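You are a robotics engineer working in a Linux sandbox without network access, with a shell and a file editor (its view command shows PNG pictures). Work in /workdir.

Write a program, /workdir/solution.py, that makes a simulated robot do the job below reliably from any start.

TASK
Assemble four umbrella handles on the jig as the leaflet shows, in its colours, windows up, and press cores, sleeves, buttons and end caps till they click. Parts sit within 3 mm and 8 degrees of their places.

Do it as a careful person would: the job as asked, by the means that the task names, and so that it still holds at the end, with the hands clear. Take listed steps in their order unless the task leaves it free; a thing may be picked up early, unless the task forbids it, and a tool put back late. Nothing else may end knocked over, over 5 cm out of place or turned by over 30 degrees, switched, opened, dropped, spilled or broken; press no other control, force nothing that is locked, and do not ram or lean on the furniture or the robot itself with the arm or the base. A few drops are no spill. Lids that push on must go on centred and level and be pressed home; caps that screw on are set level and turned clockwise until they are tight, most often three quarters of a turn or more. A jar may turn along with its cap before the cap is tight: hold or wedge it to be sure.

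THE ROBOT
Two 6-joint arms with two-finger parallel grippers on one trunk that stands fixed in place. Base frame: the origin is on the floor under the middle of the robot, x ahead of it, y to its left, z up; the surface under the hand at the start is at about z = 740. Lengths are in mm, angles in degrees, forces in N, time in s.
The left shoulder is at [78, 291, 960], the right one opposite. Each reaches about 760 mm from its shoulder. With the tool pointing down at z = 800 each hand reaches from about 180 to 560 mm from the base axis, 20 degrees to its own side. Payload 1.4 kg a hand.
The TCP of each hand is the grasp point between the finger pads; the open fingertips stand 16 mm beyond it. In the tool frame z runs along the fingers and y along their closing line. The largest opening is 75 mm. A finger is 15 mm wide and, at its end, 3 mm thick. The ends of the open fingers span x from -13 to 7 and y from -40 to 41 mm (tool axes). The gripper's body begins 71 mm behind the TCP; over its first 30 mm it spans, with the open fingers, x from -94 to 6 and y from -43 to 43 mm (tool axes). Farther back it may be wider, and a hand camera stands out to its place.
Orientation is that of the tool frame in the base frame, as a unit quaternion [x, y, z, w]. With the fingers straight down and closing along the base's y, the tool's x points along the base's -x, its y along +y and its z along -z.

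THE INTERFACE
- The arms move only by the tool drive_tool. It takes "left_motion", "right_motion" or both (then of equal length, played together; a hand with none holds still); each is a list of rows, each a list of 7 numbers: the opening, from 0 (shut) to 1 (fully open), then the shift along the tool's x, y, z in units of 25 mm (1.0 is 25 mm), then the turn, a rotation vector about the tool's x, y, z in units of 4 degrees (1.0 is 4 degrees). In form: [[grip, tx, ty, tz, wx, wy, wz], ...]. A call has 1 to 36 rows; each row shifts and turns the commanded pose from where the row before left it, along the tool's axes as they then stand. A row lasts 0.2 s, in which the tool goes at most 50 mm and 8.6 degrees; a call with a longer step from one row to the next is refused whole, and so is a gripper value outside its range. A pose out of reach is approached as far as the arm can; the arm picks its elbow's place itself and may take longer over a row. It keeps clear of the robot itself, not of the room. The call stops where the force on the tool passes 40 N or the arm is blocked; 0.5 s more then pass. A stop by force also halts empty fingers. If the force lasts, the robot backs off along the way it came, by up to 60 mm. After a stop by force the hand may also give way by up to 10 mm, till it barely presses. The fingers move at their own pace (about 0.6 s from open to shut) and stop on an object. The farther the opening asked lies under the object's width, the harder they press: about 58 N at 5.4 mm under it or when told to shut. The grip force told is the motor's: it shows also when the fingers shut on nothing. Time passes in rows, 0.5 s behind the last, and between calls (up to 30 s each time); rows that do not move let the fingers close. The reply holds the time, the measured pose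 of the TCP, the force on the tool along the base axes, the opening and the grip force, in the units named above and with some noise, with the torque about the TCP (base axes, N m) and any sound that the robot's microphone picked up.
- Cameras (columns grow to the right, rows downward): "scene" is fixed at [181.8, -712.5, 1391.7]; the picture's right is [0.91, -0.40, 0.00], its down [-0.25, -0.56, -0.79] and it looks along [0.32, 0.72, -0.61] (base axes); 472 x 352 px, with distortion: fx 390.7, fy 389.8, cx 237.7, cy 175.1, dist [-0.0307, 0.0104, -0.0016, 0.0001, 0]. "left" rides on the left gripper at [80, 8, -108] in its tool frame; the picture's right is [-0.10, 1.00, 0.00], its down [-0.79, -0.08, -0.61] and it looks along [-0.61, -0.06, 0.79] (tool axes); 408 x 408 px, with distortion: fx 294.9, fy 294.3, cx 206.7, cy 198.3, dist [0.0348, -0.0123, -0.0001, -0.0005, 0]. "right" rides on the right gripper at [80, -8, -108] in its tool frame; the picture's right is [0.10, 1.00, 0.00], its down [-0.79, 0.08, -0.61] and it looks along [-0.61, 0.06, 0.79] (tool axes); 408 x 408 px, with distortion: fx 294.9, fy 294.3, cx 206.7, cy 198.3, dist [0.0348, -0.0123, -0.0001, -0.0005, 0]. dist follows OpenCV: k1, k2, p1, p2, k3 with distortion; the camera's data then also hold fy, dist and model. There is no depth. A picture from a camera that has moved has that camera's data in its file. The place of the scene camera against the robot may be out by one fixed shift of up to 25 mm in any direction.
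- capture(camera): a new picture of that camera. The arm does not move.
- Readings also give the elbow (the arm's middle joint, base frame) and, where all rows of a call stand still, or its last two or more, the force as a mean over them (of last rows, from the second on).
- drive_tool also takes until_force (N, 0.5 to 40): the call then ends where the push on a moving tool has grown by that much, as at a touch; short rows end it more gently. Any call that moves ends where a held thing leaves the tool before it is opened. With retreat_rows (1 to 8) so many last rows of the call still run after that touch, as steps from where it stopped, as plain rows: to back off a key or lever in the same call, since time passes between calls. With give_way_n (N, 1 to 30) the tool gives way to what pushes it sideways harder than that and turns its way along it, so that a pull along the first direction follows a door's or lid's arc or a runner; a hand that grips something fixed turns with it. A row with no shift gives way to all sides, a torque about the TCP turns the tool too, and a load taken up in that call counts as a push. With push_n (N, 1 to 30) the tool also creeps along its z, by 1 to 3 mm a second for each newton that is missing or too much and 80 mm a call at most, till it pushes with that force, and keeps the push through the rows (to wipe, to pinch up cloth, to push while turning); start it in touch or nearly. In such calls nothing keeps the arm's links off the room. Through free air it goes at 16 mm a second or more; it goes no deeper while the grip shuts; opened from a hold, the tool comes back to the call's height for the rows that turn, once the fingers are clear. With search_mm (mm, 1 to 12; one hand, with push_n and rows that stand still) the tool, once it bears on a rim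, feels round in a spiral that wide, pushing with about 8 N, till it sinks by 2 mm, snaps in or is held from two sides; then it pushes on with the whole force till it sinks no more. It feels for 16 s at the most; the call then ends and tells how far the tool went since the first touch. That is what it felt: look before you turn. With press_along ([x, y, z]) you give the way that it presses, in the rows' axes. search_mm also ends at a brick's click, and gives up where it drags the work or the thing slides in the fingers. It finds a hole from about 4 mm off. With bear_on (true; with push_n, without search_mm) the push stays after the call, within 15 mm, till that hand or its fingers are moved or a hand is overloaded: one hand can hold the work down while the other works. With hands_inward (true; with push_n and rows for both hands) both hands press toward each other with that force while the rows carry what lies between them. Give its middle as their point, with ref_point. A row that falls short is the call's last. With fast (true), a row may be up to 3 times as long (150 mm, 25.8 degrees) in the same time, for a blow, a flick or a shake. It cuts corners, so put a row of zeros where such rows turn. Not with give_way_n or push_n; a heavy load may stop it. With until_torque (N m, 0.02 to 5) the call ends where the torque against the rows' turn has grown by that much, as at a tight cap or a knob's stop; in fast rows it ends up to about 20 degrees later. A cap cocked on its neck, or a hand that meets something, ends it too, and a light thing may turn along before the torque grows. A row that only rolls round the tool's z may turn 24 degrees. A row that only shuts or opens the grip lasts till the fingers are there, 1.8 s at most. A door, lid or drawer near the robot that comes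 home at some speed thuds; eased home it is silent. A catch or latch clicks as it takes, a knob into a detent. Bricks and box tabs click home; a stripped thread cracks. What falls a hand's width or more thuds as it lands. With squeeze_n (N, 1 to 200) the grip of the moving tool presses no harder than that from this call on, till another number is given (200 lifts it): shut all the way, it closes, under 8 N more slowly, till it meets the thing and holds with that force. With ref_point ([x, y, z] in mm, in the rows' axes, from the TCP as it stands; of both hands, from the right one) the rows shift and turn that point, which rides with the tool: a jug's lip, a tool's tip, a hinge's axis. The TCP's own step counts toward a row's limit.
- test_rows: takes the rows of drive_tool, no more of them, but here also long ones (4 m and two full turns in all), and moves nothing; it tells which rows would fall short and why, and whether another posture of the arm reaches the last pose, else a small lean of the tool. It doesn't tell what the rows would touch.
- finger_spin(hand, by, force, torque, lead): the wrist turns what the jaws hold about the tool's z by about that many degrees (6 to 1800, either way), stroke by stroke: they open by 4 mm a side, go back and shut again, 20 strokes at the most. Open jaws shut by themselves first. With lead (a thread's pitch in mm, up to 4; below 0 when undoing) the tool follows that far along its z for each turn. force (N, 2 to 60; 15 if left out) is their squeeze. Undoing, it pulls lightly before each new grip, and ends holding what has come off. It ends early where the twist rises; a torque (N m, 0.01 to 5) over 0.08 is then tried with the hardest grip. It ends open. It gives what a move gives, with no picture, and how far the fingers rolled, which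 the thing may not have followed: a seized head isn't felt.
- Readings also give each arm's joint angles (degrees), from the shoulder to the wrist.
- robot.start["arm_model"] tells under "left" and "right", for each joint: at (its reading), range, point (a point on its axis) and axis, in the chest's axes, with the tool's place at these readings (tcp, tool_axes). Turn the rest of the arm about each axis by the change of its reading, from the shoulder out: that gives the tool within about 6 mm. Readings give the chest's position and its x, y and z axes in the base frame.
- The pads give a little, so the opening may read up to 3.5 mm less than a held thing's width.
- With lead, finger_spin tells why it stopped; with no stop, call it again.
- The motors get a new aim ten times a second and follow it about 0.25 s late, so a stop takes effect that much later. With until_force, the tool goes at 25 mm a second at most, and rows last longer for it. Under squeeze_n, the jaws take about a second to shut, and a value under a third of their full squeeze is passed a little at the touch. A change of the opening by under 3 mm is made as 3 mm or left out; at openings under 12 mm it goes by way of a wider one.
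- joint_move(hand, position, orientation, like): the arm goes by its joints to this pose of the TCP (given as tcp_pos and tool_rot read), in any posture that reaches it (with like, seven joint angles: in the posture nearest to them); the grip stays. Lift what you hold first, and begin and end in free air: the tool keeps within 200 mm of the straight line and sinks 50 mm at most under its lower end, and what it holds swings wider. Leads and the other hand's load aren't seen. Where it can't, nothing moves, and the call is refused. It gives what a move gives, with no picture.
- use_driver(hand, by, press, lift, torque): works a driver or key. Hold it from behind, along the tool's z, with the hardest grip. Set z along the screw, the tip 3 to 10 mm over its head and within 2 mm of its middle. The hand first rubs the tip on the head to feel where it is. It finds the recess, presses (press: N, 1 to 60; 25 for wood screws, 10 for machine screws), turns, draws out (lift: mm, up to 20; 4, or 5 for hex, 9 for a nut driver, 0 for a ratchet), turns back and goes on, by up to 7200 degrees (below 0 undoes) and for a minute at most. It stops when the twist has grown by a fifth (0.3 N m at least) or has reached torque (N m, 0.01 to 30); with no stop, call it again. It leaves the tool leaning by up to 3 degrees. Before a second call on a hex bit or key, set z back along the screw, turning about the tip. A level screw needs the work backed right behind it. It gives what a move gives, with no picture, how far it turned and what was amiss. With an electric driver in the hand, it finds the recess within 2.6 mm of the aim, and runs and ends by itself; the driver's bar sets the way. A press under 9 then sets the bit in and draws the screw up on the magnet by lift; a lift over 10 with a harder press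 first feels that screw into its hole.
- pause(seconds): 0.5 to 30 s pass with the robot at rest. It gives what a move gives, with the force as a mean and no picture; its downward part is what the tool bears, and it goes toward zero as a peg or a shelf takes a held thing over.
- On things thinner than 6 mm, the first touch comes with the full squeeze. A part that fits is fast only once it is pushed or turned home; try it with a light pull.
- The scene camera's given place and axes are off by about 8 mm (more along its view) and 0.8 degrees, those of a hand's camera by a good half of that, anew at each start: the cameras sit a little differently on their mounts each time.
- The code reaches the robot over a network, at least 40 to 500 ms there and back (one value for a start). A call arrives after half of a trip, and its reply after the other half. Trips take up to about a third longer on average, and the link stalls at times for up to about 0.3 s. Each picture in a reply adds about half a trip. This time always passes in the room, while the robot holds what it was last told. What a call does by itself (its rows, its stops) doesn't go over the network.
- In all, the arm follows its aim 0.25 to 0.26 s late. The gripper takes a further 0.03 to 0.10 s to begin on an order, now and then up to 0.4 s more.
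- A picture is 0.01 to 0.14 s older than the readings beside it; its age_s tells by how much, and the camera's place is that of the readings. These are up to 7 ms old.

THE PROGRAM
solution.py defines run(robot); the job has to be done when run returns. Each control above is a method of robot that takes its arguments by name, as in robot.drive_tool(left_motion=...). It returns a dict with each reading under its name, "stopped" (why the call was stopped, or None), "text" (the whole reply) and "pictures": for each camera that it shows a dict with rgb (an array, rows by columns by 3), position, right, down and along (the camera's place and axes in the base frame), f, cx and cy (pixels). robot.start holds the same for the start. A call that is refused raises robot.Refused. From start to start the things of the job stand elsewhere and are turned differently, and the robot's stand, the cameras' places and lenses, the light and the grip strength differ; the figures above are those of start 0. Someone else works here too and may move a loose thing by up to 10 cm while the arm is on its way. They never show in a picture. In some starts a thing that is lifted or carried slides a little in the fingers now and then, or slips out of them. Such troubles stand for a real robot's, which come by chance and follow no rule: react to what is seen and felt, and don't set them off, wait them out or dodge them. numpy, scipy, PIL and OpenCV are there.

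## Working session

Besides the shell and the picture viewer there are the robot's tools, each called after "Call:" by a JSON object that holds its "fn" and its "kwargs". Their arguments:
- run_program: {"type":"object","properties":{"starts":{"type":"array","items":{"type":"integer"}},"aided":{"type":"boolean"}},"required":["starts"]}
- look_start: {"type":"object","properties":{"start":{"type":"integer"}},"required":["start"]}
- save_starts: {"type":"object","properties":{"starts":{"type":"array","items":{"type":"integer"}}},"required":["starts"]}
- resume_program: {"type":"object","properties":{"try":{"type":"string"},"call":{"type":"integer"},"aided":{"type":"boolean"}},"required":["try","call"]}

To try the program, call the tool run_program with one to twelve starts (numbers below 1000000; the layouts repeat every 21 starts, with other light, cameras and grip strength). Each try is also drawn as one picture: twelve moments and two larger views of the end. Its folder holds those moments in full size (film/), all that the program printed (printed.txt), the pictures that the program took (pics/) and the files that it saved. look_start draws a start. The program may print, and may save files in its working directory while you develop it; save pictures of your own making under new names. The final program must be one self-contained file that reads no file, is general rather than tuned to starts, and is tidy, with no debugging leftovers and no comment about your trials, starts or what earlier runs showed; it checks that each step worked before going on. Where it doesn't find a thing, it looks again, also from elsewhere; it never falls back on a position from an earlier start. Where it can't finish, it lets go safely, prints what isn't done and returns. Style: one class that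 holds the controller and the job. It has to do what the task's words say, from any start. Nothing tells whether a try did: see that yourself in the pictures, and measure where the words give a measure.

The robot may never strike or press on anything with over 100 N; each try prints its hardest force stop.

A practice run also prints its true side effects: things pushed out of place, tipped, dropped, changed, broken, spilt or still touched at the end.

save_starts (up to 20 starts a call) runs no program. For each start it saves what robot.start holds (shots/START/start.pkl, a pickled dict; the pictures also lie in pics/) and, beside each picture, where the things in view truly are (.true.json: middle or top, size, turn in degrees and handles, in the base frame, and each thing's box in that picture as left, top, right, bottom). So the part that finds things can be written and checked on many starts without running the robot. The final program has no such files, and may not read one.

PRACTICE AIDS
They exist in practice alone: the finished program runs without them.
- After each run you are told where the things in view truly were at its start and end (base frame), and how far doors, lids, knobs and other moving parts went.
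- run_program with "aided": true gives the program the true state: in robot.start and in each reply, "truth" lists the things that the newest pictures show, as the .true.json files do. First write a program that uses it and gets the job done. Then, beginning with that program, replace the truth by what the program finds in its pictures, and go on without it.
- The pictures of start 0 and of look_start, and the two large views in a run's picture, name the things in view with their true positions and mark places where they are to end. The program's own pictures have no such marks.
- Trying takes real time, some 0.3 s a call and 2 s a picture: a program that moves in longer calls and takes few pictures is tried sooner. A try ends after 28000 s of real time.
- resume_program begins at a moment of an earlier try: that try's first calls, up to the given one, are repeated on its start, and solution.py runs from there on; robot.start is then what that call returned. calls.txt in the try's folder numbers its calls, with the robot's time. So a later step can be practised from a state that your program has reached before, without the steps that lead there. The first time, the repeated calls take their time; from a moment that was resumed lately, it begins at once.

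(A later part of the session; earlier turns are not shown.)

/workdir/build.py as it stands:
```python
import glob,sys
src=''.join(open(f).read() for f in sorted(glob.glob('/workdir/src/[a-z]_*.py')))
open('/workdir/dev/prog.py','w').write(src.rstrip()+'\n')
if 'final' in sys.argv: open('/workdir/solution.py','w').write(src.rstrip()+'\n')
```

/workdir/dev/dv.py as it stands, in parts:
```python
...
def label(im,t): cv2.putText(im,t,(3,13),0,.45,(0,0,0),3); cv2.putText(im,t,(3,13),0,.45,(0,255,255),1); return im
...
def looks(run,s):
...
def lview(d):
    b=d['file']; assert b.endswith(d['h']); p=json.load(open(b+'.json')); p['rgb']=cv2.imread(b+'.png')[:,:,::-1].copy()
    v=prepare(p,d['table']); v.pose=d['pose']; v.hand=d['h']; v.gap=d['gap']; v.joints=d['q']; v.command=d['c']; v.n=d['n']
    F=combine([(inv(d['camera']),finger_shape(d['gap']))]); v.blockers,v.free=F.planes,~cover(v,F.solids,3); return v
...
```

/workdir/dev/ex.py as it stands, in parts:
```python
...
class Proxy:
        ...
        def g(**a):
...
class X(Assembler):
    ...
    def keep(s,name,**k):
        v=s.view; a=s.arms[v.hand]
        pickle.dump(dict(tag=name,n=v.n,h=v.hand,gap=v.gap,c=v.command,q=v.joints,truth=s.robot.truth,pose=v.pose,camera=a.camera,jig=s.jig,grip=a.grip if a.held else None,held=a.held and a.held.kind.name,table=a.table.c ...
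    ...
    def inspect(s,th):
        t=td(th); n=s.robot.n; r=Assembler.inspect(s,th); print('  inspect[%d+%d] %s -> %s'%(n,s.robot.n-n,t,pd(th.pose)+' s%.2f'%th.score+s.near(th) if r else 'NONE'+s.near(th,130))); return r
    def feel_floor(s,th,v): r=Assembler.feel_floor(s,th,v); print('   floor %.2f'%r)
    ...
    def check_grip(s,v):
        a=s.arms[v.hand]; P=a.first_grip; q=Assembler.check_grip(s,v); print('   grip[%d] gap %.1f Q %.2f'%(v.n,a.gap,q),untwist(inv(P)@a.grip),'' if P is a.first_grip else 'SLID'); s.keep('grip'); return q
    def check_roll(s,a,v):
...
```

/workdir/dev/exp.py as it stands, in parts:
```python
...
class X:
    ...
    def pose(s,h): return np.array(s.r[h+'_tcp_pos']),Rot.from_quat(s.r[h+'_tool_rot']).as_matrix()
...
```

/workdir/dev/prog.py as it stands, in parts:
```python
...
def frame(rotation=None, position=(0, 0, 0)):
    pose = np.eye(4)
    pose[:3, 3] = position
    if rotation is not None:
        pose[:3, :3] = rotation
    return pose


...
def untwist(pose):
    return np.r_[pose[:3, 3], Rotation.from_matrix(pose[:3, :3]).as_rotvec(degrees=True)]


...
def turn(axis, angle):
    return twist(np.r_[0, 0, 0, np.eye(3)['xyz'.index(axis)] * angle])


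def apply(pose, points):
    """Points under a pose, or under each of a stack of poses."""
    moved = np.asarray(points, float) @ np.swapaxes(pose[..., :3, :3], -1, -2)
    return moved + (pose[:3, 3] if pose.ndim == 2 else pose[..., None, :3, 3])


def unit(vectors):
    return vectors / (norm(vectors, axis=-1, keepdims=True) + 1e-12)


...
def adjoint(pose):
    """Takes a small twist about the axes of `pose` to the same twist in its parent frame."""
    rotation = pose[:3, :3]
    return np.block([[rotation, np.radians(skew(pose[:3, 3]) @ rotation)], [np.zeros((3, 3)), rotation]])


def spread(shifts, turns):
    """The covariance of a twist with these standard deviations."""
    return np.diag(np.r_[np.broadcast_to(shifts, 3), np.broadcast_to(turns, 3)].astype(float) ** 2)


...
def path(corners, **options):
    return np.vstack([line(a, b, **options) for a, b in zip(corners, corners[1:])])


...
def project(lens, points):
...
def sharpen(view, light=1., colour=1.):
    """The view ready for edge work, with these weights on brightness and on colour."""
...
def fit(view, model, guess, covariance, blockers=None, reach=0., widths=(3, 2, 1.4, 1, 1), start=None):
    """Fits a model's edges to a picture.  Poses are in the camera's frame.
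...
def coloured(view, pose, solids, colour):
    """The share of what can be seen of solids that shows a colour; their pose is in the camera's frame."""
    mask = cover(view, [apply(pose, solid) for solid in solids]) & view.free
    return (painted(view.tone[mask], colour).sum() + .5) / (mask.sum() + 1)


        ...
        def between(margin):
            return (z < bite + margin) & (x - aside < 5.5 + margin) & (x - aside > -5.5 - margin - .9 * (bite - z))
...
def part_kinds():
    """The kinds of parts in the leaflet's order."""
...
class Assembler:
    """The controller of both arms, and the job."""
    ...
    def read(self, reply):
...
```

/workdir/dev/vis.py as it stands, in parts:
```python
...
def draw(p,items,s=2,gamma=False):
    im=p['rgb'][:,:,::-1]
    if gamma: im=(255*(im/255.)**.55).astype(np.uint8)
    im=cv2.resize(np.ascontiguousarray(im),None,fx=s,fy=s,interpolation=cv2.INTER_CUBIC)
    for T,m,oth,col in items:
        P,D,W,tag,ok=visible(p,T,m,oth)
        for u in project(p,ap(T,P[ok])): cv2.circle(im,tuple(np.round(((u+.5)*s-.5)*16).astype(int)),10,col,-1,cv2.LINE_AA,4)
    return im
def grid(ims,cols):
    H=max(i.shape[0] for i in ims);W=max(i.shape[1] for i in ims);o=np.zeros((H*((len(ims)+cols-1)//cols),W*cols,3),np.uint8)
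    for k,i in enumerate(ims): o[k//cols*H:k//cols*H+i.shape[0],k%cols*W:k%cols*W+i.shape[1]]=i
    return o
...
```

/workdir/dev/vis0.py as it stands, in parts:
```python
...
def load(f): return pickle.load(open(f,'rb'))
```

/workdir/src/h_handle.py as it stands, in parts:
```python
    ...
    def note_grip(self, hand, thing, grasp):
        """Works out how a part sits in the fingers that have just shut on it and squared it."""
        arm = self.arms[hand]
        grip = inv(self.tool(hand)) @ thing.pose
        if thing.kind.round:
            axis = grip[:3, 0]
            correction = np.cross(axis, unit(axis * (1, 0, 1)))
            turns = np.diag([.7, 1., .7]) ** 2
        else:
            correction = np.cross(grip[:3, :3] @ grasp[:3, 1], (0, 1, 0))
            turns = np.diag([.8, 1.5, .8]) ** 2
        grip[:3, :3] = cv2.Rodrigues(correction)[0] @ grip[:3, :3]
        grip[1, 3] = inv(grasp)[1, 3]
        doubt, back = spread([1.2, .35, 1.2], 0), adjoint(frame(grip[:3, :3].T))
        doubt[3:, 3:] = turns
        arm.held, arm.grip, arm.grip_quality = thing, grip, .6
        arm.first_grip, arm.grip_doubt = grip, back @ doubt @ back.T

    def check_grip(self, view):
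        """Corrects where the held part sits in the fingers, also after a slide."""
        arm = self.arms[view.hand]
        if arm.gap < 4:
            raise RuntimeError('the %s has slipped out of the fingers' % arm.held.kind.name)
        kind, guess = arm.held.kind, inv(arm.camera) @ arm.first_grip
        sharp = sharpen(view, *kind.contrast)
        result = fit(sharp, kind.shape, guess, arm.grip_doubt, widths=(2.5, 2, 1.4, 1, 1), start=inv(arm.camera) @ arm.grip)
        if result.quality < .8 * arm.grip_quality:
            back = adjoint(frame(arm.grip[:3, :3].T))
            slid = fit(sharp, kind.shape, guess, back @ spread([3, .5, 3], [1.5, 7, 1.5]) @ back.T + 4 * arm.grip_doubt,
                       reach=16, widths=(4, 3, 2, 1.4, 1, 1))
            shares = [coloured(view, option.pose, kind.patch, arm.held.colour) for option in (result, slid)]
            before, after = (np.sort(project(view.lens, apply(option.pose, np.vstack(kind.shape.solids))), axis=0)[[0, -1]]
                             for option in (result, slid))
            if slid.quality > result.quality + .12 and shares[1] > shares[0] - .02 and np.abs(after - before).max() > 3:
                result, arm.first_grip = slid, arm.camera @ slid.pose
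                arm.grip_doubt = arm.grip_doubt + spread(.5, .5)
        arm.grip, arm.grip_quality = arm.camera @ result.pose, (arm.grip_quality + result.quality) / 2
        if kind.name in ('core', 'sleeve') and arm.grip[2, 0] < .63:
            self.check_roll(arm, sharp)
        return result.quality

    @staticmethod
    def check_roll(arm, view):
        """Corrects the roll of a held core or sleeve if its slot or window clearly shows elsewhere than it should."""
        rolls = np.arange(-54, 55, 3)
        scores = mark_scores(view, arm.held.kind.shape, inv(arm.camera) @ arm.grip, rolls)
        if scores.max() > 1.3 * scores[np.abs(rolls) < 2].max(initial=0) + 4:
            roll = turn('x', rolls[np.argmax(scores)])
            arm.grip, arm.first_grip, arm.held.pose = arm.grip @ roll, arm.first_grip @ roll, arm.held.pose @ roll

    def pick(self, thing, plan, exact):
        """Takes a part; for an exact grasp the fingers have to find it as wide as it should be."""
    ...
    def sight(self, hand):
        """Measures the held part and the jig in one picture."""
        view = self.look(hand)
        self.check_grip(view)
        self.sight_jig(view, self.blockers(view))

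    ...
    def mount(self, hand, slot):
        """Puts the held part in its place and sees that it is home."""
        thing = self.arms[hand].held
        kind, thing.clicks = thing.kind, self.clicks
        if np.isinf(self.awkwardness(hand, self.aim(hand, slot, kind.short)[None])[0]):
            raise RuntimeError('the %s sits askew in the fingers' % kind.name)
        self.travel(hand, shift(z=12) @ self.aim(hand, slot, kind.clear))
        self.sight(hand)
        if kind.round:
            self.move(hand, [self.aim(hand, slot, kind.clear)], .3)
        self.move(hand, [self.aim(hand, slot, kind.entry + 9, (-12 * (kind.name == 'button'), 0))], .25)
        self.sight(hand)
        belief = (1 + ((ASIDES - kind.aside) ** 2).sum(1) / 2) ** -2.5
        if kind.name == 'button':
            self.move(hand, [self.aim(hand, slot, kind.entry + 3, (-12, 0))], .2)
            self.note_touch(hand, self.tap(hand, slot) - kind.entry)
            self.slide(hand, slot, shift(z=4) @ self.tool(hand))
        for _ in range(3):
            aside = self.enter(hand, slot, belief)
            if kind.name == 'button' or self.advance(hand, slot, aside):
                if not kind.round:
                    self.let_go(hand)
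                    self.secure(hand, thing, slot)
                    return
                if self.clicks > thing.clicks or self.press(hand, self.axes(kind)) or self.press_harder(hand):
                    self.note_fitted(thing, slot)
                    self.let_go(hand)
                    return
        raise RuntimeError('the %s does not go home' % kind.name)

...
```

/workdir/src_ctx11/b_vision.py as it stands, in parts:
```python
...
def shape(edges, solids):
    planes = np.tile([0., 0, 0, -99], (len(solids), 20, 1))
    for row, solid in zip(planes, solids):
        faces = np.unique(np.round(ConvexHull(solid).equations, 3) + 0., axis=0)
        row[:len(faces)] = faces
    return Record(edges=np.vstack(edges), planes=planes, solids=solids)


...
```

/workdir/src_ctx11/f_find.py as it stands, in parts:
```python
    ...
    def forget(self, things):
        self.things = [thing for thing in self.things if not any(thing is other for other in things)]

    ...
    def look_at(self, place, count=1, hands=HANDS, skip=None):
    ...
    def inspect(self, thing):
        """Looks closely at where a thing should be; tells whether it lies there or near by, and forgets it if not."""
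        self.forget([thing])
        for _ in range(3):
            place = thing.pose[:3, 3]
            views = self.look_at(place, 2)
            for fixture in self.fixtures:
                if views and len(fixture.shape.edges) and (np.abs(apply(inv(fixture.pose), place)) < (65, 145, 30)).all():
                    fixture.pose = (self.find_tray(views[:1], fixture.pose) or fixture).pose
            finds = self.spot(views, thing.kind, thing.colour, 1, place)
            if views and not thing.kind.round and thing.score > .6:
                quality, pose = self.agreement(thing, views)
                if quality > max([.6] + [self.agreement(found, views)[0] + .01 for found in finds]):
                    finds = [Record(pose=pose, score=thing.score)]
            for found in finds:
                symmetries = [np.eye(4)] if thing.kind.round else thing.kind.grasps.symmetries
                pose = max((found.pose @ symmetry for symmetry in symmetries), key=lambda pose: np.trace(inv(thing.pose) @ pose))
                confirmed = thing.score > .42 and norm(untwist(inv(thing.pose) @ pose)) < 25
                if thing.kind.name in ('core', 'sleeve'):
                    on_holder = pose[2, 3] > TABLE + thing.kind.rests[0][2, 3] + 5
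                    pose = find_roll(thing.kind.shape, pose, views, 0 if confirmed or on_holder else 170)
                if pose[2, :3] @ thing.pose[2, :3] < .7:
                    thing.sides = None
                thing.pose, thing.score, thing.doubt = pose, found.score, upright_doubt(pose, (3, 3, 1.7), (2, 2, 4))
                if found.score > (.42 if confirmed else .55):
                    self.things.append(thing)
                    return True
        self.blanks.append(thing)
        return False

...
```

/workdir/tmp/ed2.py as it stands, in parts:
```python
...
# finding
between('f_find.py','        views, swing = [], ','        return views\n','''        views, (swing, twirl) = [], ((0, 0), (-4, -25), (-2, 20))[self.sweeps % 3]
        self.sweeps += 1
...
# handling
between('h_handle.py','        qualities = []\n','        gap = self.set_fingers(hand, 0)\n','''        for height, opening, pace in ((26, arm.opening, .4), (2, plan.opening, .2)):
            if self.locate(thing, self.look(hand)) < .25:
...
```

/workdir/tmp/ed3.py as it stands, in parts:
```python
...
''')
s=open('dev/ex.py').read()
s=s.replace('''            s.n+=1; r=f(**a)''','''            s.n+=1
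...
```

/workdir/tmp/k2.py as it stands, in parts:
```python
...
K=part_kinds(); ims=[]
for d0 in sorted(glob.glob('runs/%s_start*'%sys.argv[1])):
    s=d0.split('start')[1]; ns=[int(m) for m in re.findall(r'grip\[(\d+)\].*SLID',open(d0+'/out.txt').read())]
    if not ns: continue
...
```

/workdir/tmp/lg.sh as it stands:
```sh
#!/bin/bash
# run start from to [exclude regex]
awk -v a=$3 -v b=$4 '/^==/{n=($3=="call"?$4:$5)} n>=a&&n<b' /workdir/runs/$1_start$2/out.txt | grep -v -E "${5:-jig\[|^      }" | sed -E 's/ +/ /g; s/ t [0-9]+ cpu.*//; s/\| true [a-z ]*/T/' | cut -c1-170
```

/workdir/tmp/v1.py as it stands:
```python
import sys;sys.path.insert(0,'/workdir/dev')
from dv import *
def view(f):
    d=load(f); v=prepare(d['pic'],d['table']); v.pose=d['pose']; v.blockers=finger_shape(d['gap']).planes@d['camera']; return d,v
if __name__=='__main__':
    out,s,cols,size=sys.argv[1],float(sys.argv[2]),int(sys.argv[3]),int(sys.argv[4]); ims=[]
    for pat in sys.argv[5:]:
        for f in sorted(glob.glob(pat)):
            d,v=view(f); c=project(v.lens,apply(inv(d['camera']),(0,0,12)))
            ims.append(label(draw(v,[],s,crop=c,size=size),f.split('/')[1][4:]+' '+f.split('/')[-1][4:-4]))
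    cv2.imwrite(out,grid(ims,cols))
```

View /workdir/tmp/o.png

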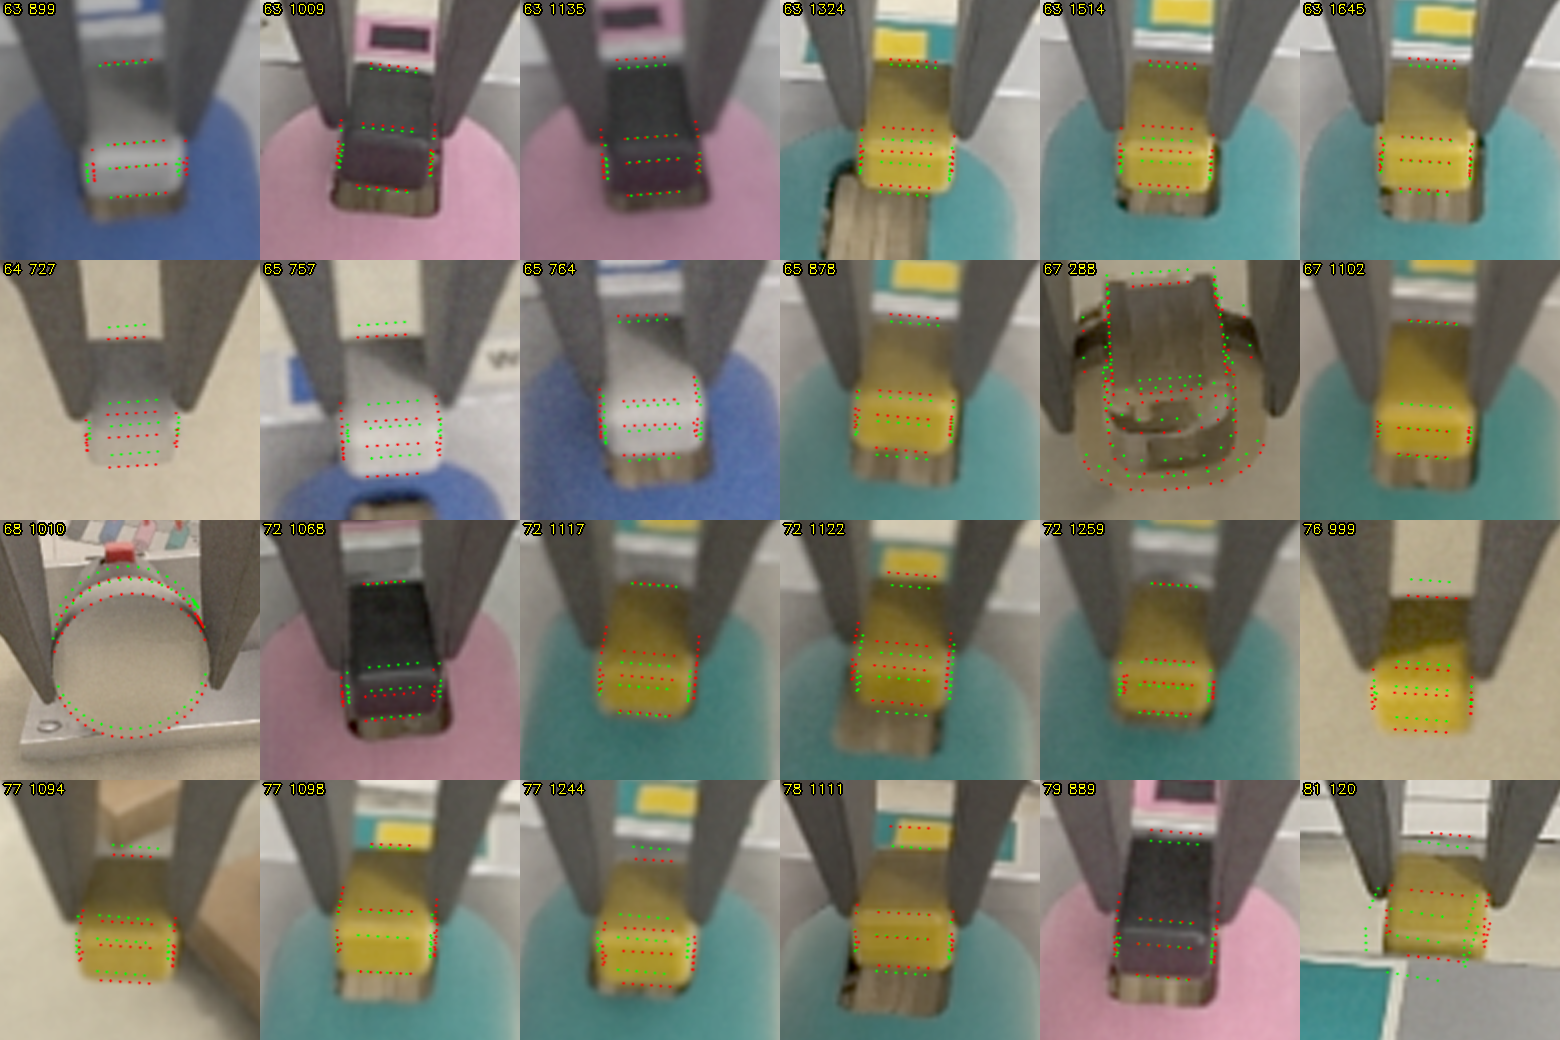

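```bash
cd /workdir && cat > tmp/e.py <<'E'
import sys; sys.path.insert(0,'tmp'); from ed1 import *
between('h_handle.py','    def check_grip(self, view):','    @staticmethod\n    def check_roll','''    def check_grip(self, view):
        """Corrects where the held part sits in the fingers."""
        arm = self.arms[view.hand]
        if arm.gap < 4:
            raise RuntimeError('the %s has slipped out of the fingers' % arm.held.kind.name)
        kind, guess = arm.held.kind, inv(arm.camera) @ arm.first_grip
        sharp = sharpen(view, *kind.contrast)
        result = fit(sharp, kind.shape, guess, arm.grip_doubt, widths=(2.5, 2, 1.4, 1, 1), start=inv(arm.camera) @ arm.grip)
        if result.quality < .8 * arm.grip_quality:
            result = self.check_slide(arm, sharp, result)
        arm.grip, arm.grip_quality = arm.camera @ result.pose, (arm.grip_quality + result.quality) / 2
        if kind.name in ('core', 'sleeve') and arm.grip[2, 0] < .63:
            self.check_roll(arm, sharp)

    @staticmethod
    def check_slide(arm, view, result):
        """The fit of a held part as slid in the fingers, if that is clearly better than a given one.

        Neither the distance nor the tilt of a small part shows in a picture, so it is only shifted across the line of sight.
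        """
        kind, guess, back = arm.held.kind, inv(arm.camera) @ arm.first_grip, adjoint(frame(arm.grip[:3, :3].T))
        across = np.r_[np.cross(unit((arm.grip - arm.camera)[:3, 3]), (0, 3.5, 0)), 0, 0, 0]
        slack = spread([3.5, .7, 3.5], [2, 7, 2]) if kind.round else spread(.5, 1.5) + np.outer(across, across)
        slid = max((fit(view, kind.shape, guess, back @ slack @ back.T + arm.grip_doubt / 4, reach=16, widths=(4, 3, 2, 1.4, 1, 1),
                        start=guess @ turn('y', tilt)) for tilt in ((0, -8, 8) if kind.round else (0,))), key=lambda option: option.quality)
        before, after = (coloured(view, option.pose, kind.patch, arm.held.colour) for option in (result, slid))
        moved = kind.round or norm(project(view.lens, slid.pose[:3, 3]) - project(view.lens, result.pose[:3, 3])) > 1.5
        if not moved or slid.quality < result.quality + .12 or after < before - .02:
            return result
        arm.first_grip, arm.grip_doubt = arm.camera @ slid.pose, arm.grip_doubt + spread(.5, .5) * kind.round
        return slid

''')
sub('h_handle.py',"arm.held, arm.grip, arm.grip_quality = thing, grip, .6","arm.held, arm.grip, arm.grip_quality = thing, grip, .8")
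sub('f_find.py',"""        self.forget([thing])
        for _ in range(3):
            place = thing.pose[:3, 3]
            views = self.look_at(place, 2)
""","""        for _ in range(3):
            place = thing.pose[:3, 3]
            views = self.look_at(place, 2, skip=thing)
            self.forget([thing])
""")
sub('f_find.py',"if views and not thing.kind.round and thing.score > .6:","if views and thing.score > .6:")
E
python tmp/e.py && python - <<'E'
s=open('dev/ex.py').read()
s=s.replace("""q=Assembler.check_grip(s,v); print('   grip[%d] gap %.1f Q %.2f'%(v.n,a.gap,q),untwist(inv(P)@a.grip),'' if P is a.first_grip else 'SLID'); s.keep('grip'); return q""",
"""q=a.grip_quality; Assembler.check_grip(s,v); print('   grip[%d] gap %.1f Q %.2f'%(v.n,a.gap,2*a.grip_quality-q),untwist(inv(P)@a.grip),'' if P is a.first_grip else 'SLID'); s.keep('grip')""")
open('dev/ex.py','w').write(s)
E
python build.py; cat > tmp/k3.py <<'E'
from v1 import *
# replays check_grip on all holds
K=part_kinds(); ims=[]; n=0
for d0 in sorted(glob.glob('runs/%s_start*'%sys.argv[1]))[int(sys.argv[2])::2]:
    s=d0.split('start')[1]; L=looks(sys.argv[1],s); A=Assembler.__new__(Assembler); txt=open(d0+'/out.txt').read(); fresh=True; last=None
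    for i,d in enumerate(L):
        if d['tag']=='loc': fresh=True
        if d['tag']!='grip': continue
        k=K[d['held']]; g=L[i-1]['grip']
        if fresh:
            col=[l for l in txt[:txt.index('grip[%d]'%d['n'])].split('\n') if 'inspect[' in l][-1].split()[1]
            doubt,back=spread([1.2,.35,1.2],[.7,1,.7] if k.round else [.8,1.5,.8]),adjoint(frame(g[:3,:3].T)); cnt=0
            arm=Record(held=Record(kind=k,colour=col,pose=np.eye(4)),grip=g,first_grip=g,grip_quality=.8,grip_doubt=back@doubt@back.T,gap=d['gap'],camera=d['camera']); A.arms={d['h']:arm}; fresh=False
        elif norm(g-last)>1e-6: arm.first_grip=arm.grip=g@inv(last)@arm.grip; arm.grip_doubt=spread(.15,.7)
        last=d['grip']; cnt+=1
        if cnt>7: continue
        v=lview(d); v.hand=d['h']; P,G=arm.first_grip,arm.grip; A.check_grip(v); n+=1
        if P is not arm.first_grip:
            print(s,d['n'],cnt,k.name,untwist(inv(G)@arm.grip).round(1))
            ims.append(label(draw(v,[(inv(d['camera'])@g,k.shape,c) for g,c in((G,(0,255,0)),(arm.grip,(0,0,255)))],4 if not k.round else 1.8,size=260),'%s %d'%(s,d['n'])))
print(n); pickle.dump(ims,open('tmp/k3_%s.pkl'%sys.argv[2],'wb'))
E
(python tmp/k3.py 028 0 & python tmp/k3.py 028 1; wait); cat > tmp/k3b.py <<'E'
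from v1 import *
cv2.imwrite('tmp/o.png',grid(load('tmp/k3_0.pkl')+load('tmp/k3_1.pkl'),6))
E
python tmp/k3b.py
```

```text
63 899 5 button [-0.  -0.8  0.2 -0.2 -0.7  0.4]
63 1025 7 button [ 4.3 -0.   6.7  0.3 -1.4 -0.1]
65 757 2 button [-1.7  0.8 -1.1 -0.2 -2.1 -0.8]
65 878 6 button [ 0.6  0.1  0.7  0.3 -0.2  0.1]
68 1010 2 cap [ 0.2 -0.1 -2.9  0.  -3.4  0.2]
77 1094 1 button [-0.8 -0.5 -0.7 -0.1  0.8  0.5]
77 1108 5 button [ 0.3 -0.8  0.4 -0.5 -0.5  1.1]
77 1230 1 button [-0.6 -0.2 -1.   0.3  1.9  0.5]
77 1239 4 button [ 0.5 -0.6  0.6 -0.3 -0.5  0.6]
79 897 6 button [ 0.4 -0.9  0.6 -0.2 -0.7  1.1]
721
64 727 1 button [-1.2  0.3 -1.   0.3  0.4 -0.5]
64 997 1 cap [-0.8  0.6 -0.1 -0.   7.9  0. ]
67 288 1 catch [-1.2 -0.1 -1.  -0.5  0.5  0.3]
76 999 1 button [-1.2  0.  -1.3 -0.5 -0.1  0.5]
76 1008 4 button [ 0.6  0.1  0.6 -0.3 -0.4  0.1]
78 197 1 core [-2.7  0.2  1.  -1.5 -7.9 -0.3]
78 1199 1 cap [-0.8  0.1 -0.2 -0.   0.4  1.6]
78 1201 2 cap [-1.3  0.5 -0.1  0.2  8.   0.3]
81 120 1 button [ 0.9 -1.5  0.7 -0.1 -0.8  2.6]
81 820 1 button [-1.7 -0.2 -3.3 -0.6  0.5 -0.6]
81 829 4 button [ 0.2 -0.2  1.3 -1.7 -2.4  0.4]
695
```

View /workdir/tmp/o.png

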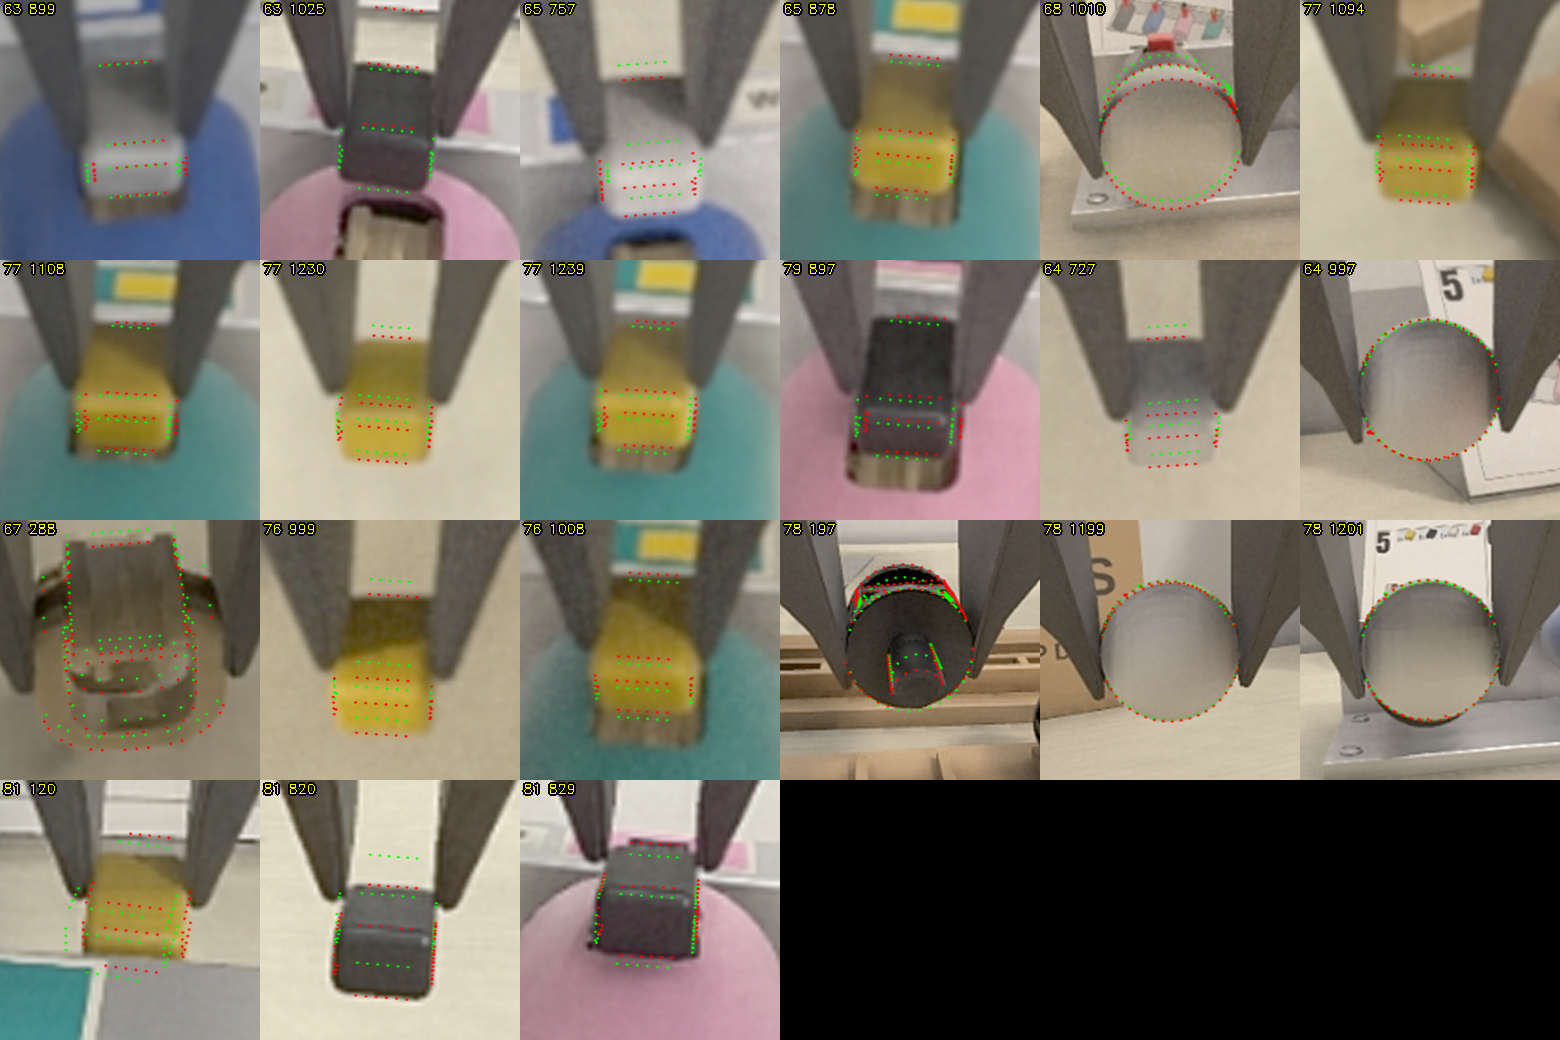

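```bash
cd /workdir && grep -n -A14 "^def coloured" src/b_vision.py; cat > tmp/e.py <<'E'
import sys; sys.path.insert(0,'tmp'); from ed1 import *
between('h_handle.py','        across = np.r_[np.cross','        arm.first_grip, arm.grip_doubt = arm.camera @ slid.pose','''        across = np.r_[np.cross(unit((arm.grip - arm.camera)[:3, 3]), (0, 3.5, 0)), 0, 0, 0]
        slack = spread([3.5, .7, 3.5], [2, 7, 2]) if kind.round else spread([.5, .1, .5], 1) + np.outer(across, across)
        slid = max((fit(view, kind.shape, guess, back @ slack @ back.T + arm.grip_doubt / 4, reach=16, widths=(4, 3, 2, 1.4, 1, 1),
                        start=guess @ turn('y', tilt)) for tilt in ((0, -8, 8) if kind.name in ('core', 'sleeve') else (0,))),
                   key=lambda option: option.support)
        before, after = (coloured(view, option.pose, kind.patch, arm.held.colour) for option in (result, slid))
        boxes = [np.sort(project(view.lens, apply(option.pose, np.vstack(kind.shape.solids))), axis=0)[[0, -1]] for option in (result, slid)]
        better = slid.quality > result.quality + .12 and slid.support > result.support and after > before - .02
        if not better or np.abs(boxes[1] - boxes[0]).max() < 2:
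            return result
''')
E
python tmp/e.py; python build.py; (python tmp/k3.py 028 0 & python tmp/k3.py 028 1; wait); grep -n -A42 "^def fit" src/b_vision.py
```

```text
300:def coloured(view, pose, solids, colour):
301-    """The share of what can be seen of solids that shows a colour; their pose is in the camera's frame."""
302-    mask = cover(view, [apply(pose, solid) for solid in solids]) & view.free
303-    return (painted(view.tone[mask], colour).sum() + .5) / (mask.sum() + 1)
304-
305-
306-def blobs(view, mask, height, smallest, largest):
307-    """The patches of a mask whose area across the view, in mm2, is within bounds if they lie at this height.
308-
309-    A patch is vague by the share of its rim that looks just like it.
310-    """
311-    labels, stats, centres = cv2.connectedComponentsWithStats(mask.astype(np.uint8), connectivity=4)[1:]
312-    places = on_level(view, centres, height)
313-    offsets = apply(inv(view.pose), places)
314-    areas = stats[:, 4] * offsets[:, 2] ** 3 / norm(offsets, axis=1) / view.lens['f'] ** 2
65 757 2 button [-1.9  0.6 -0.9  0.2 -1.5 -0.8]
68 1010 2 cap [ 0.2 -0.1 -2.9  0.  -3.4  0.2]
77 1094 1 button [-0.6 -0.2 -0.9 -0.1  0.4  0.7]
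77 1244 5 button [-1.1 -0.1 -1.2 -0.4 -0.4  0.5]
721
64 727 1 button [-1.1  0.2 -1.1  0.2  0.3 -0.6]
67 288 1 catch [-1.2 -0.1 -0.9 -0.4  0.4  0.2]
76 999 1 button [-1.2 -0.  -1.3 -0.2 -0.1  0.3]
78 197 1 core [-2.7  0.2  1.  -1.5 -7.9 -0.3]
81 820 1 button [-1.6 -0.1 -3.3 -0.4  0.4 -0.4]
81 829 4 button [ 0.2 -0.1  1.1 -0.7 -0.8  0. ]
695
198:def fit(view, model, guess, covariance, blockers=None, reach=0., widths=(3, 2, 1.4, 1, 1), start=None):
199-    """Fits a model's edges to a picture.  Poses are in the camera's frame.
200-
201-    Gives the pose, the information that the picture adds on it, the share of the edges that
202-    agree with the picture, and their number.
203-    """
204-    prior, pose = inv(covariance), guess if start is None else start
205-    for index, width in enumerate(widths):
206-        if index in (0, 2, len(widths) - 1):
207-            edges = visible(view, pose, model, blockers)[0]
208-        if len(edges) < 8:
209-            return Record(pose=guess, information=np.zeros((6, 6)), quality=0., support=0.)
210-        pixels, normal, jacobian = outline(view, pose, edges)
211-        slide = best_slide(view, pixels, normal, edges[:, 7], reach) if reach and not index else np.zeros(2)
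212-        offset, distinct = match(view, pixels + slide, normal, width)
213-        error, residual, pull = offset + normal @ slide, offset, untwist(inv(pose) @ guess)
214-        for _ in range(3):
215-            weight = edges[:, 7] * distinct / (1 + (2 * residual / width) ** 2) / (.7 * width) ** 2
216-            information = jacobian.T @ (jacobian * weight[:, None])
217-            step = np.linalg.solve(information + prior, jacobian.T @ (weight * error) + prior @ pull)
218-            residual = error - jacobian @ step
219-        pose = pose @ twist(step)
220-    slant = sample(view.slant, (pixels + (error - residual)[:, None] * normal)[None])[0]
221-    aligned = (slant[:, 0] * (normal[:, 0] ** 2 - normal[:, 1] ** 2) + 2 * slant[:, 1] * normal.prod(1)) / (norm(slant, axis=1) + .1)
222-    support = float(edges[:, 7] @ (distinct * np.clip(aligned / .7, 0, 1) * np.exp(-.5 * (residual / .7) ** 2)))
223-    return Record(pose=pose, information=information, quality=support / edges[:, 7].sum(), support=support)
224-
225-
226-def pin(view, guess, covariance, points, pixels):
227-    """The likeliest pose near the guess that puts these points of a model on these pixels."""
228-    pose, prior = guess, inv(covariance)
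229-    for _ in range(3):
230-        now = project(view.lens, apply(pose, points))
231-        jacobian = np.stack([(project(view.lens, apply(pose @ twist(step), points)) - now).ravel() / .01
232-                             for step in .01 * np.eye(6)], 1)
233-        pull = jacobian.T @ (pixels - now).ravel() + prior @ untwist(inv(pose) @ guess)
234-        pose = pose @ twist(np.linalg.solve(jacobian.T @ jacobian + prior, pull))
235-    return pose
236-
237-
238-def cover(view, solids, grow=0):
239-    """The mask of the pixels that convex solids cover; their corners are in the camera's frame."""
240-    mask = np.zeros(view.rgb.shape[:2], np.uint8)
```

```bash
cd /workdir && X='jig\[|^      |grip\['; bash tmp/lg.sh 028 76 77 142 "$X" | cut -c1-140 | grep -B4 -A4 "Trying"; echo; bash tmp/lg.sh 028 64 674 772 "$X" | cut -c1-140 | grep -B6 -A4 "Trying"; bash tmp/lg.sh 028 64 772 866 'jig\[|grip\[' | cut -c1-140 | grep -E "inspect|button"| head -8; echo;  bash tmp/lg.sh 028 79 78 161 "$X" | cut -c1-140 | grep -B4 -A4 "Trying"; echo; bash tmp/lg.sh 028 68 591 631 "$X" | cut -c1-140 | grep -B8 -A5 "Trying"; echo; bash tmp/lg.sh 028 81 779 864 "$X" | cut -c1-140 | grep -B8 -A10 "Trying"
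```

```text
 inspect[102+5] beige catch (375 -73 753) yaw 144 tilt 1 s0.93 -> (375 -72 753) yaw 145 tilt 0 s0.86 T(376 -72 753) yaw -36.0 tilt 0
 stage? beige catch (375 -72 753) yaw 145 tilt 0 s0.86 direct None
 pick[107] left cost 0.0 w 22.5 open 36.5 [ 0.5 -0. 10. 9.4 -0. 179.8] tool [ -2. -6. -35.]
 locate[110] catch False [ 0. 0. 0. -0. 0. -0.] | no truth near
Trying again: the catch is not where it was seen
 in pick < shift_aside < clear_jig < persist call 110
== clear call 112
 inspect[112+5] beige catch (375 -72 753) yaw 145 tilt 0 s0.86 -> (334 15 746) yaw 163 tilt 78 s0.61 T(334 15 746) yaw -22.0 tilt 77
 inspect[117+5] yellow button (446 140 752) yaw 161 tilt 5 s0.98 -> (446 140 752) yaw 158 tilt 3 s0.94 T(446 140 752) yaw -21.0 tilt 0

 settle 0.85 in 0 
 STAGED white button (305 7 746) yaw 105 tilt 0 s0.89 call 699
== button 1 call 699
 inspect[699+4] white button (305 7 746) yaw 105 tilt 0 s0.89 -> (304 6 744) yaw 105 tilt 2 s0.90 T(305 6 744) yaw 105.0 tilt 0
 pick[703] left cost 0.0 w 11.2 open 25.2 [ -0.8 0. 17.1 0. -10. 0. ] tool [ -9. -8. -75.]
 locate[706] button False [ 0. 0. -0. -0. 0. -0.] T(342 23 744) yaw 105.0 tilt 0
Trying again: the button is not where it was seen
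 in pick < fit_part < persist call 706
== button 1 call 708
 inspect[708+5] white button (304 6 744) yaw -75 tilt 2 s0.90 -> (358 30 744) yaw -73 tilt 2 s0.62 T(358 30 744) yaw 106.0 tilt 0
 pick[713] left cost 0.0 w 11.2 open 25.2 [ -0.8 0. 17.1 0. -10. 0. ] tool [ -8. -7. -72.]
== button 2 call 772
 inspect[772+12] black button (383 256 744) yaw -178 tilt 1 s0.80 -> NONE | no truth near
== button 2 call 784
 black button (570 228 744) yaw 81 tilt 0 s0.46
 yellow button (569 -297 744) yaw -34 tilt 1 s0.94
 inspect[838+4] black button (570 228 744) yaw 81 tilt 0 s0.46 -> (571 228 743) yaw 84 tilt 1 s0.79 T(571 228 744) yaw -100.0 tilt 0
 stage? black button (571 228 743) yaw 84 tilt 1 s0.79 direct None
 locate[844] button hidden [ 0. -0. 0. 0. 0. 0.] T(571 228 744) yaw -100.0 tilt 0

 stage? white button (421 3 744) yaw -77 tilt 1 s0.91 direct None
 pick[127] left cost 0.1 w 11.2 open 25.2 [ -0.8 0. 17.1 0. -10. 0. ] tool [ -7. -8. -76.]
 locate[130] button True [ 0.69 -0.51 0.52 -0.95 2.1 -0.55] T(422 2 744) yaw 103.0 tilt 0
 locate[132] button False [-0. 0. 0. -0. -0. -0.] | no truth near
Trying again: the button is not where it was seen
 in pick < shift_aside < clear_jig < persist call 132
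== clear call 134
 inspect[134+5] white button (421 2 744) yaw -77 tilt 2 s0.91 -> (413 52 744) yaw -76 tilt 3 s0.66 T(414 52 744) yaw 102.0 tilt 0
 stage? white button (413 52 744) yaw -76 tilt 3 s0.66 direct None

== button 0 call 591
 inspect[591+5] red button (476 -400 755) yaw -57 tilt 4 s0.96 -> (477 -398 754) yaw -58 tilt 3 s0.97 T(477 -400 754) yaw -56.0 tilt 0
 stage? red button (477 -398 754) yaw -58 tilt 3 s0.97 direct None
 pick[596] right cost 8.4 w 11.2 open 19.2 [ -3. 0. 17.3 0. -25. 0. ] tool [-14. -20. -56.]
 locate[598] button True [ 0.5 -0.42 0.39 0.94 1.64 1.8 ] T(477 -400 754) yaw -56.0 tilt 0
 locate[600] button True [ 0.3 -0.95 0.03 1.67 0.38 -0.03] T(477 -400 754) yaw -56.0 tilt 0
 locate[602] button True [-0.1 0.33 -0.48 1.15 -0.78 0.26] T(477 -400 754) yaw -56.0 tilt 0
 settle 11.70 in 6 [-0.43 4.42 8.65 -1.13 0.06 0.37]
Trying again: the fingers do not get round the button
 in pick < shift_aside < fit_part < persist call 608
== button 0 call 610
 inspect[610+4] red button (477 -399 754) yaw -56 tilt 3 s0.97 -> (477 -400 753) yaw -55 tilt 1 s0.94 T(477 -400 754) yaw -56.0 tilt 0
 stage? red button (477 -400 753) yaw -55 tilt 1 s0.94 direct None
 pick[614] right cost 6.3 w 18.8 open 32.8 [-0.1 0.4 16. -0.7 -1.4 64.6] tool [ 0. -0. 10.]

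== button 2 call 779
 inspect[779+4] black button (456 -316 761) yaw -24 tilt 46 s0.90 -> (461 -319 757) yaw -8 tilt 0 s0.75 T(459 -317 754) yaw -12.0 tilt 0
 pick[783] right cost 0.4 w 11.2 open 25.2 [ -1.9 0. 17.4 0. -20. 0. ] tool [ -2. -20. -8.]
 locate[785] button True [-3.62 2.44 -0.67 0.58 0.13 -1.6 ] T(459 -317 754) yaw -12.0 tilt 0
 locate[787] button hidden [ 0. 0. 0. -0. -0. -0.] T(459 -317 754) yaw -12.0 tilt 0
 locate[789] button hidden [ 0. 0. 0. -0. -0. -0.] T(459 -317 754) yaw -12.0 tilt 0
 floor 6.46
 settle 5.16 in 6 [-1.9 -0.27 3.92 -0.24 0.1 -0.1 ]
Trying again: the fingers missed the button
 in pick < fit_part < persist call 798
== button 2 call 800
 inspect[800+4] black button (458 -316 756) yaw -10 tilt 0 s0.75 -> (461 -315 754) yaw -11 tilt 1 s0.77 T(461 -315 754) yaw -13.0 tilt 0
 stage? black button (461 -315 754) yaw -11 tilt 1 s0.77 direct right 5.8
 pick[804] right cost 5.8 w 11.2 open 25.2 [ -5.3 0. 16.8 0. -35. 0. ] tool [ -4. -35. -10.]
 locate[806] button True [-0.76 1.07 1.12 -0.71 -0.33 0.39] T(461 -315 754) yaw -13.0 tilt 0
 locate[808] button hidden [ 0. 0. 0. -0. 0. 0.] T(461 -315 754) yaw -13.0 tilt 0
 locate[810] button hidden [ 0. 0. 0. -0. 0. 0.] T(461 -315 754) yaw -13.0 tilt 0
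 floor -1.95
 settle 1.17 in 6 
```

```bash
cd /workdir && ls -d runs/02[0-8]_* | wc -l; grep -H -E "is not where|slipped|left the tool|thud" runs/02[0-8]_start*/out.txt | sed -E 's/runs.//; s/.out.txt//; s/Trying again: the //' | cut -c1-110 | awk -F: '{k=$2; gsub(/\[[0-9]+\]|row [0-9]+/,"",k); a[k]=a[k]" "$1} END{for(k in a) print k": "a[k]}' | cut -c1-700; for r in 025 026 027 028; do grep -H -E "inspect.*(core|sleeve|cap) " runs/${r}_start*/out.txt | python -c "
import sys,re
for l in sys.stdin:
    m=re.findall(r'\((-?\d+) (-?\d+) (-?\d+)\)',l)
    if len(m)>=3:
        a,b,c=[list(map(int,x)) for x in m[:3]]
        if max(abs(a[i]-c[i]) for i in range(3))>15: print(l.strip()[5:200])
    else: print(l.strip()[5:200])
"; done | sed 's/.out.txt: *inspect//' | head -30
```

```text
76
core is not where it was seen:  022_start5
    REPLY heard:  027_start57
button is not where it was seen:  024_start4 024_start9 025_start27 025_start31 025_start37 025_start37 025_start37 025_start37 025_start37 025_start37 025_start38 025_start38 025_start38 025_start39 025_start43 025_start43 025_start43 025_start43 025_start43 025_start43 025_start43 027_start61 028_start64 028_start79
catch is not where it was seen:  022_start3 025_start28 025_start29 025_start29 025_start29 025_start29 025_start31 025_start31 025_start31 025_start31 025_start31 025_start31 025_start31 025_start31 025_start31 025_start31 025_start31 025_start31 025_start31 025_start31 025_start31 025_start31 025_start31 025_start31 025_start31 027_start50 027_start51 028_start76
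    REPLY stopped in  (left hand):  022_start0 025_start28 025_start40 025_start40 027_start46 028_start78
025_start27[1882+4] white cap (451 497 769) yaw -12 tilt 1 s0.85 -> (450 493 770) yaw -9 tilt 1 s0.81 | no truth near
025_start27[1951+4] white cap (411 313 766) yaw -12 tilt 2 s0.88 -> (408 314 768) yaw -12 tilt 2 s0.81 | no truth near
025_start29[1996+5] blue sleeve (337 -66 762) yaw 75 tilt 170 s0.82 -> (321 -51 760) yaw 76 tilt 171 s0.82 | true blue grip sleeve (330 -42 760) yaw 168.0 tilt 90
025_start29[2024+4] blue sleeve (335 -96 763) yaw 105 tilt 131 s0.82 -> (392 -75 759) yaw -74 tilt 165 s0.75 | true blue grip sleeve (399 -71 760) yaw 17.0 tilt 90
025_start36[959+5] black sleeve (345 363 768) yaw -17 tilt 3 s1.01 -> (343 363 771) yaw -17 tilt 3 s0.93 | true black grip sleeve (332 379 770) yaw 166.0 tilt 90
025_start36[1049+4] blue sleeve (379 483 774) yaw -17 tilt 1 s1.05 -> (378 484 774) yaw -16 tilt 0 s1.04 | true blue grip sleeve (362 500 770) yaw 166.0 tilt 90
025_start36[1106+4] pink sleeve (360 422 773) yaw -16 tilt 0 s1.04 -> (360 423 773) yaw -16 tilt 1 s1.01 | true pink grip sleeve (347 440 770) yaw 167.0 tilt 90
025_start36[1155+4] teal sleeve (326 303 772) yaw -16 tilt 1 s1.08 -> (324 304 770) yaw -17 tilt 1 s1.00 | true teal grip sleeve (317 319 770) yaw 166.0 tilt 90
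025_start37[1169+5] white cap (551 344 769) yaw 10 tilt 1 s0.89 -> (549 337 772) yaw 8 tilt 2 s0.78 | no truth near
025_start37[1215+4] white cap (570 223 770) yaw 10 tilt 0 s0.78 -> (571 227 770) yaw 8 tilt 3 s0.81 | no truth near
025_start37[1260+4] white cap (540 406 770) yaw 11 tilt 0 s0.96 -> (537 400 771) yaw 8 tilt 2 s0.81 | no truth near
025_start37[1306+4] white cap (562 282 770) yaw 9 tilt 0 s0.87 -> (557 276 771) yaw 8 tilt 1 s0.79 | no truth near
025_start38[153+5] black core (318 -197 768) yaw -4 tilt 2 s0.91 -> (325 -205 765) yaw -3 tilt 1 s0.86 | true sprung core (339 -206 767) yaw -179.0 tilt 90
025_start38[284+4] black core (320 -272 766) yaw -3 tilt 1 s0.88 -> (327 -266 764) yaw -3 tilt 1 s0.87 | true sprung core (339 -268 767) yaw 175.0 tilt 90
025_start38[1696+5] white cap (498 448 768) yaw 4 tilt 4 s0.94 -> (515 440 770) yaw 3 tilt 2 s0.71 | no truth near
025_start38[1744+4] white cap (518 268 768) yaw 3 tilt 4 s0.88 -> (528 259 768) yaw 4 tilt 1 s0.78 | no truth near
025_start39[1109+4] black sleeve (334 304 763) yaw -2 tilt 2 s0.85 -> (327 301 775) yaw -2 tilt 1 s0.81 | true black grip sleeve (316 285 770) yaw 179.0 tilt 90
025_start39[1181+4] blue sleeve (324 429 774) yaw -1 tilt 1 s1.09 -> (326 429 774) yaw -1 tilt 1 s1.00 | true blue grip sleeve (318 409 771) yaw 94.0 tilt 90
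025_start39[1264+4] pink sleeve (325 366 775) yaw -2 tilt 1 s1.07 -> (324 366 774) yaw -1 tilt 1 s1.00 | true pink grip sleeve (317 347 771) yaw -130.0 tilt 90
025_start40[1704+4] blue sleeve (339 513 772) yaw -6 tilt 2 s1.03 -> (340 515 770) yaw -5 tilt 1 s0.98 | true blue grip sleeve (365 514 771) yaw 179.0 tilt 90
025_start40[1774+6] pink sleeve (329 453 771) yaw -5 tilt 2 s1.04 -> (333 450 772) yaw -6 tilt 2 s0.97 | true pink grip sleeve (357 452 771) yaw 105.0 tilt 90
025_start40[1828+4] teal sleeve (317 332 770) yaw -5 tilt 2 s1.01 -> (324 330 771) yaw -6 tilt 1 s0.99 | true teal grip sleeve (340 329 771) yaw 102.0 tilt 90
025_start40[1846+6] teal sleeve (390 -8 750) yaw 0 tilt 0 s0.99 -> (399 2 765) yaw 4 tilt 12 s0.87 | true teal grip sleeve (410 2 764) yaw 103.0 tilt 96
025_start43[1580+5] white cap (522 372 768) yaw -5 tilt 0 s0.98 -> (520 379 770) yaw -6 tilt 1 s0.81 | no truth near
025_start43[1599+4] white cap (539 493 771) yaw -5 tilt 1 s0.82 -> (531 501 771) yaw -5 tilt 1 s0.74 | no truth near
025_start43[1657+4] white cap (532 431 771) yaw -6 tilt 1 s0.91 -> (533 435 772) yaw -4 tilt 1 s0.79 | no truth near
025_start43[1698+4] white cap (518 376 771) yaw -6 tilt 10 s0.81 -> (520 379 769) yaw -6 tilt 1 s0.87 | no truth near
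025_start43[1753+4] white cap (515 305 765) yaw -6 tilt 1 s0.82 -> (514 305 772) yaw -8 tilt 3 s0.79 | no truth near
027_start45[946+5] white cap (526 354 770) yaw 6 tilt 3 s0.92 -> (528 353 770) yaw 4 tilt 3 s0.82 | no truth near
027_start45[984+4] white cap (537 227 770) yaw 6 tilt 1 s0.78 -> (539 232 769) yaw 5 tilt 3 s0.72 | no truth near
```

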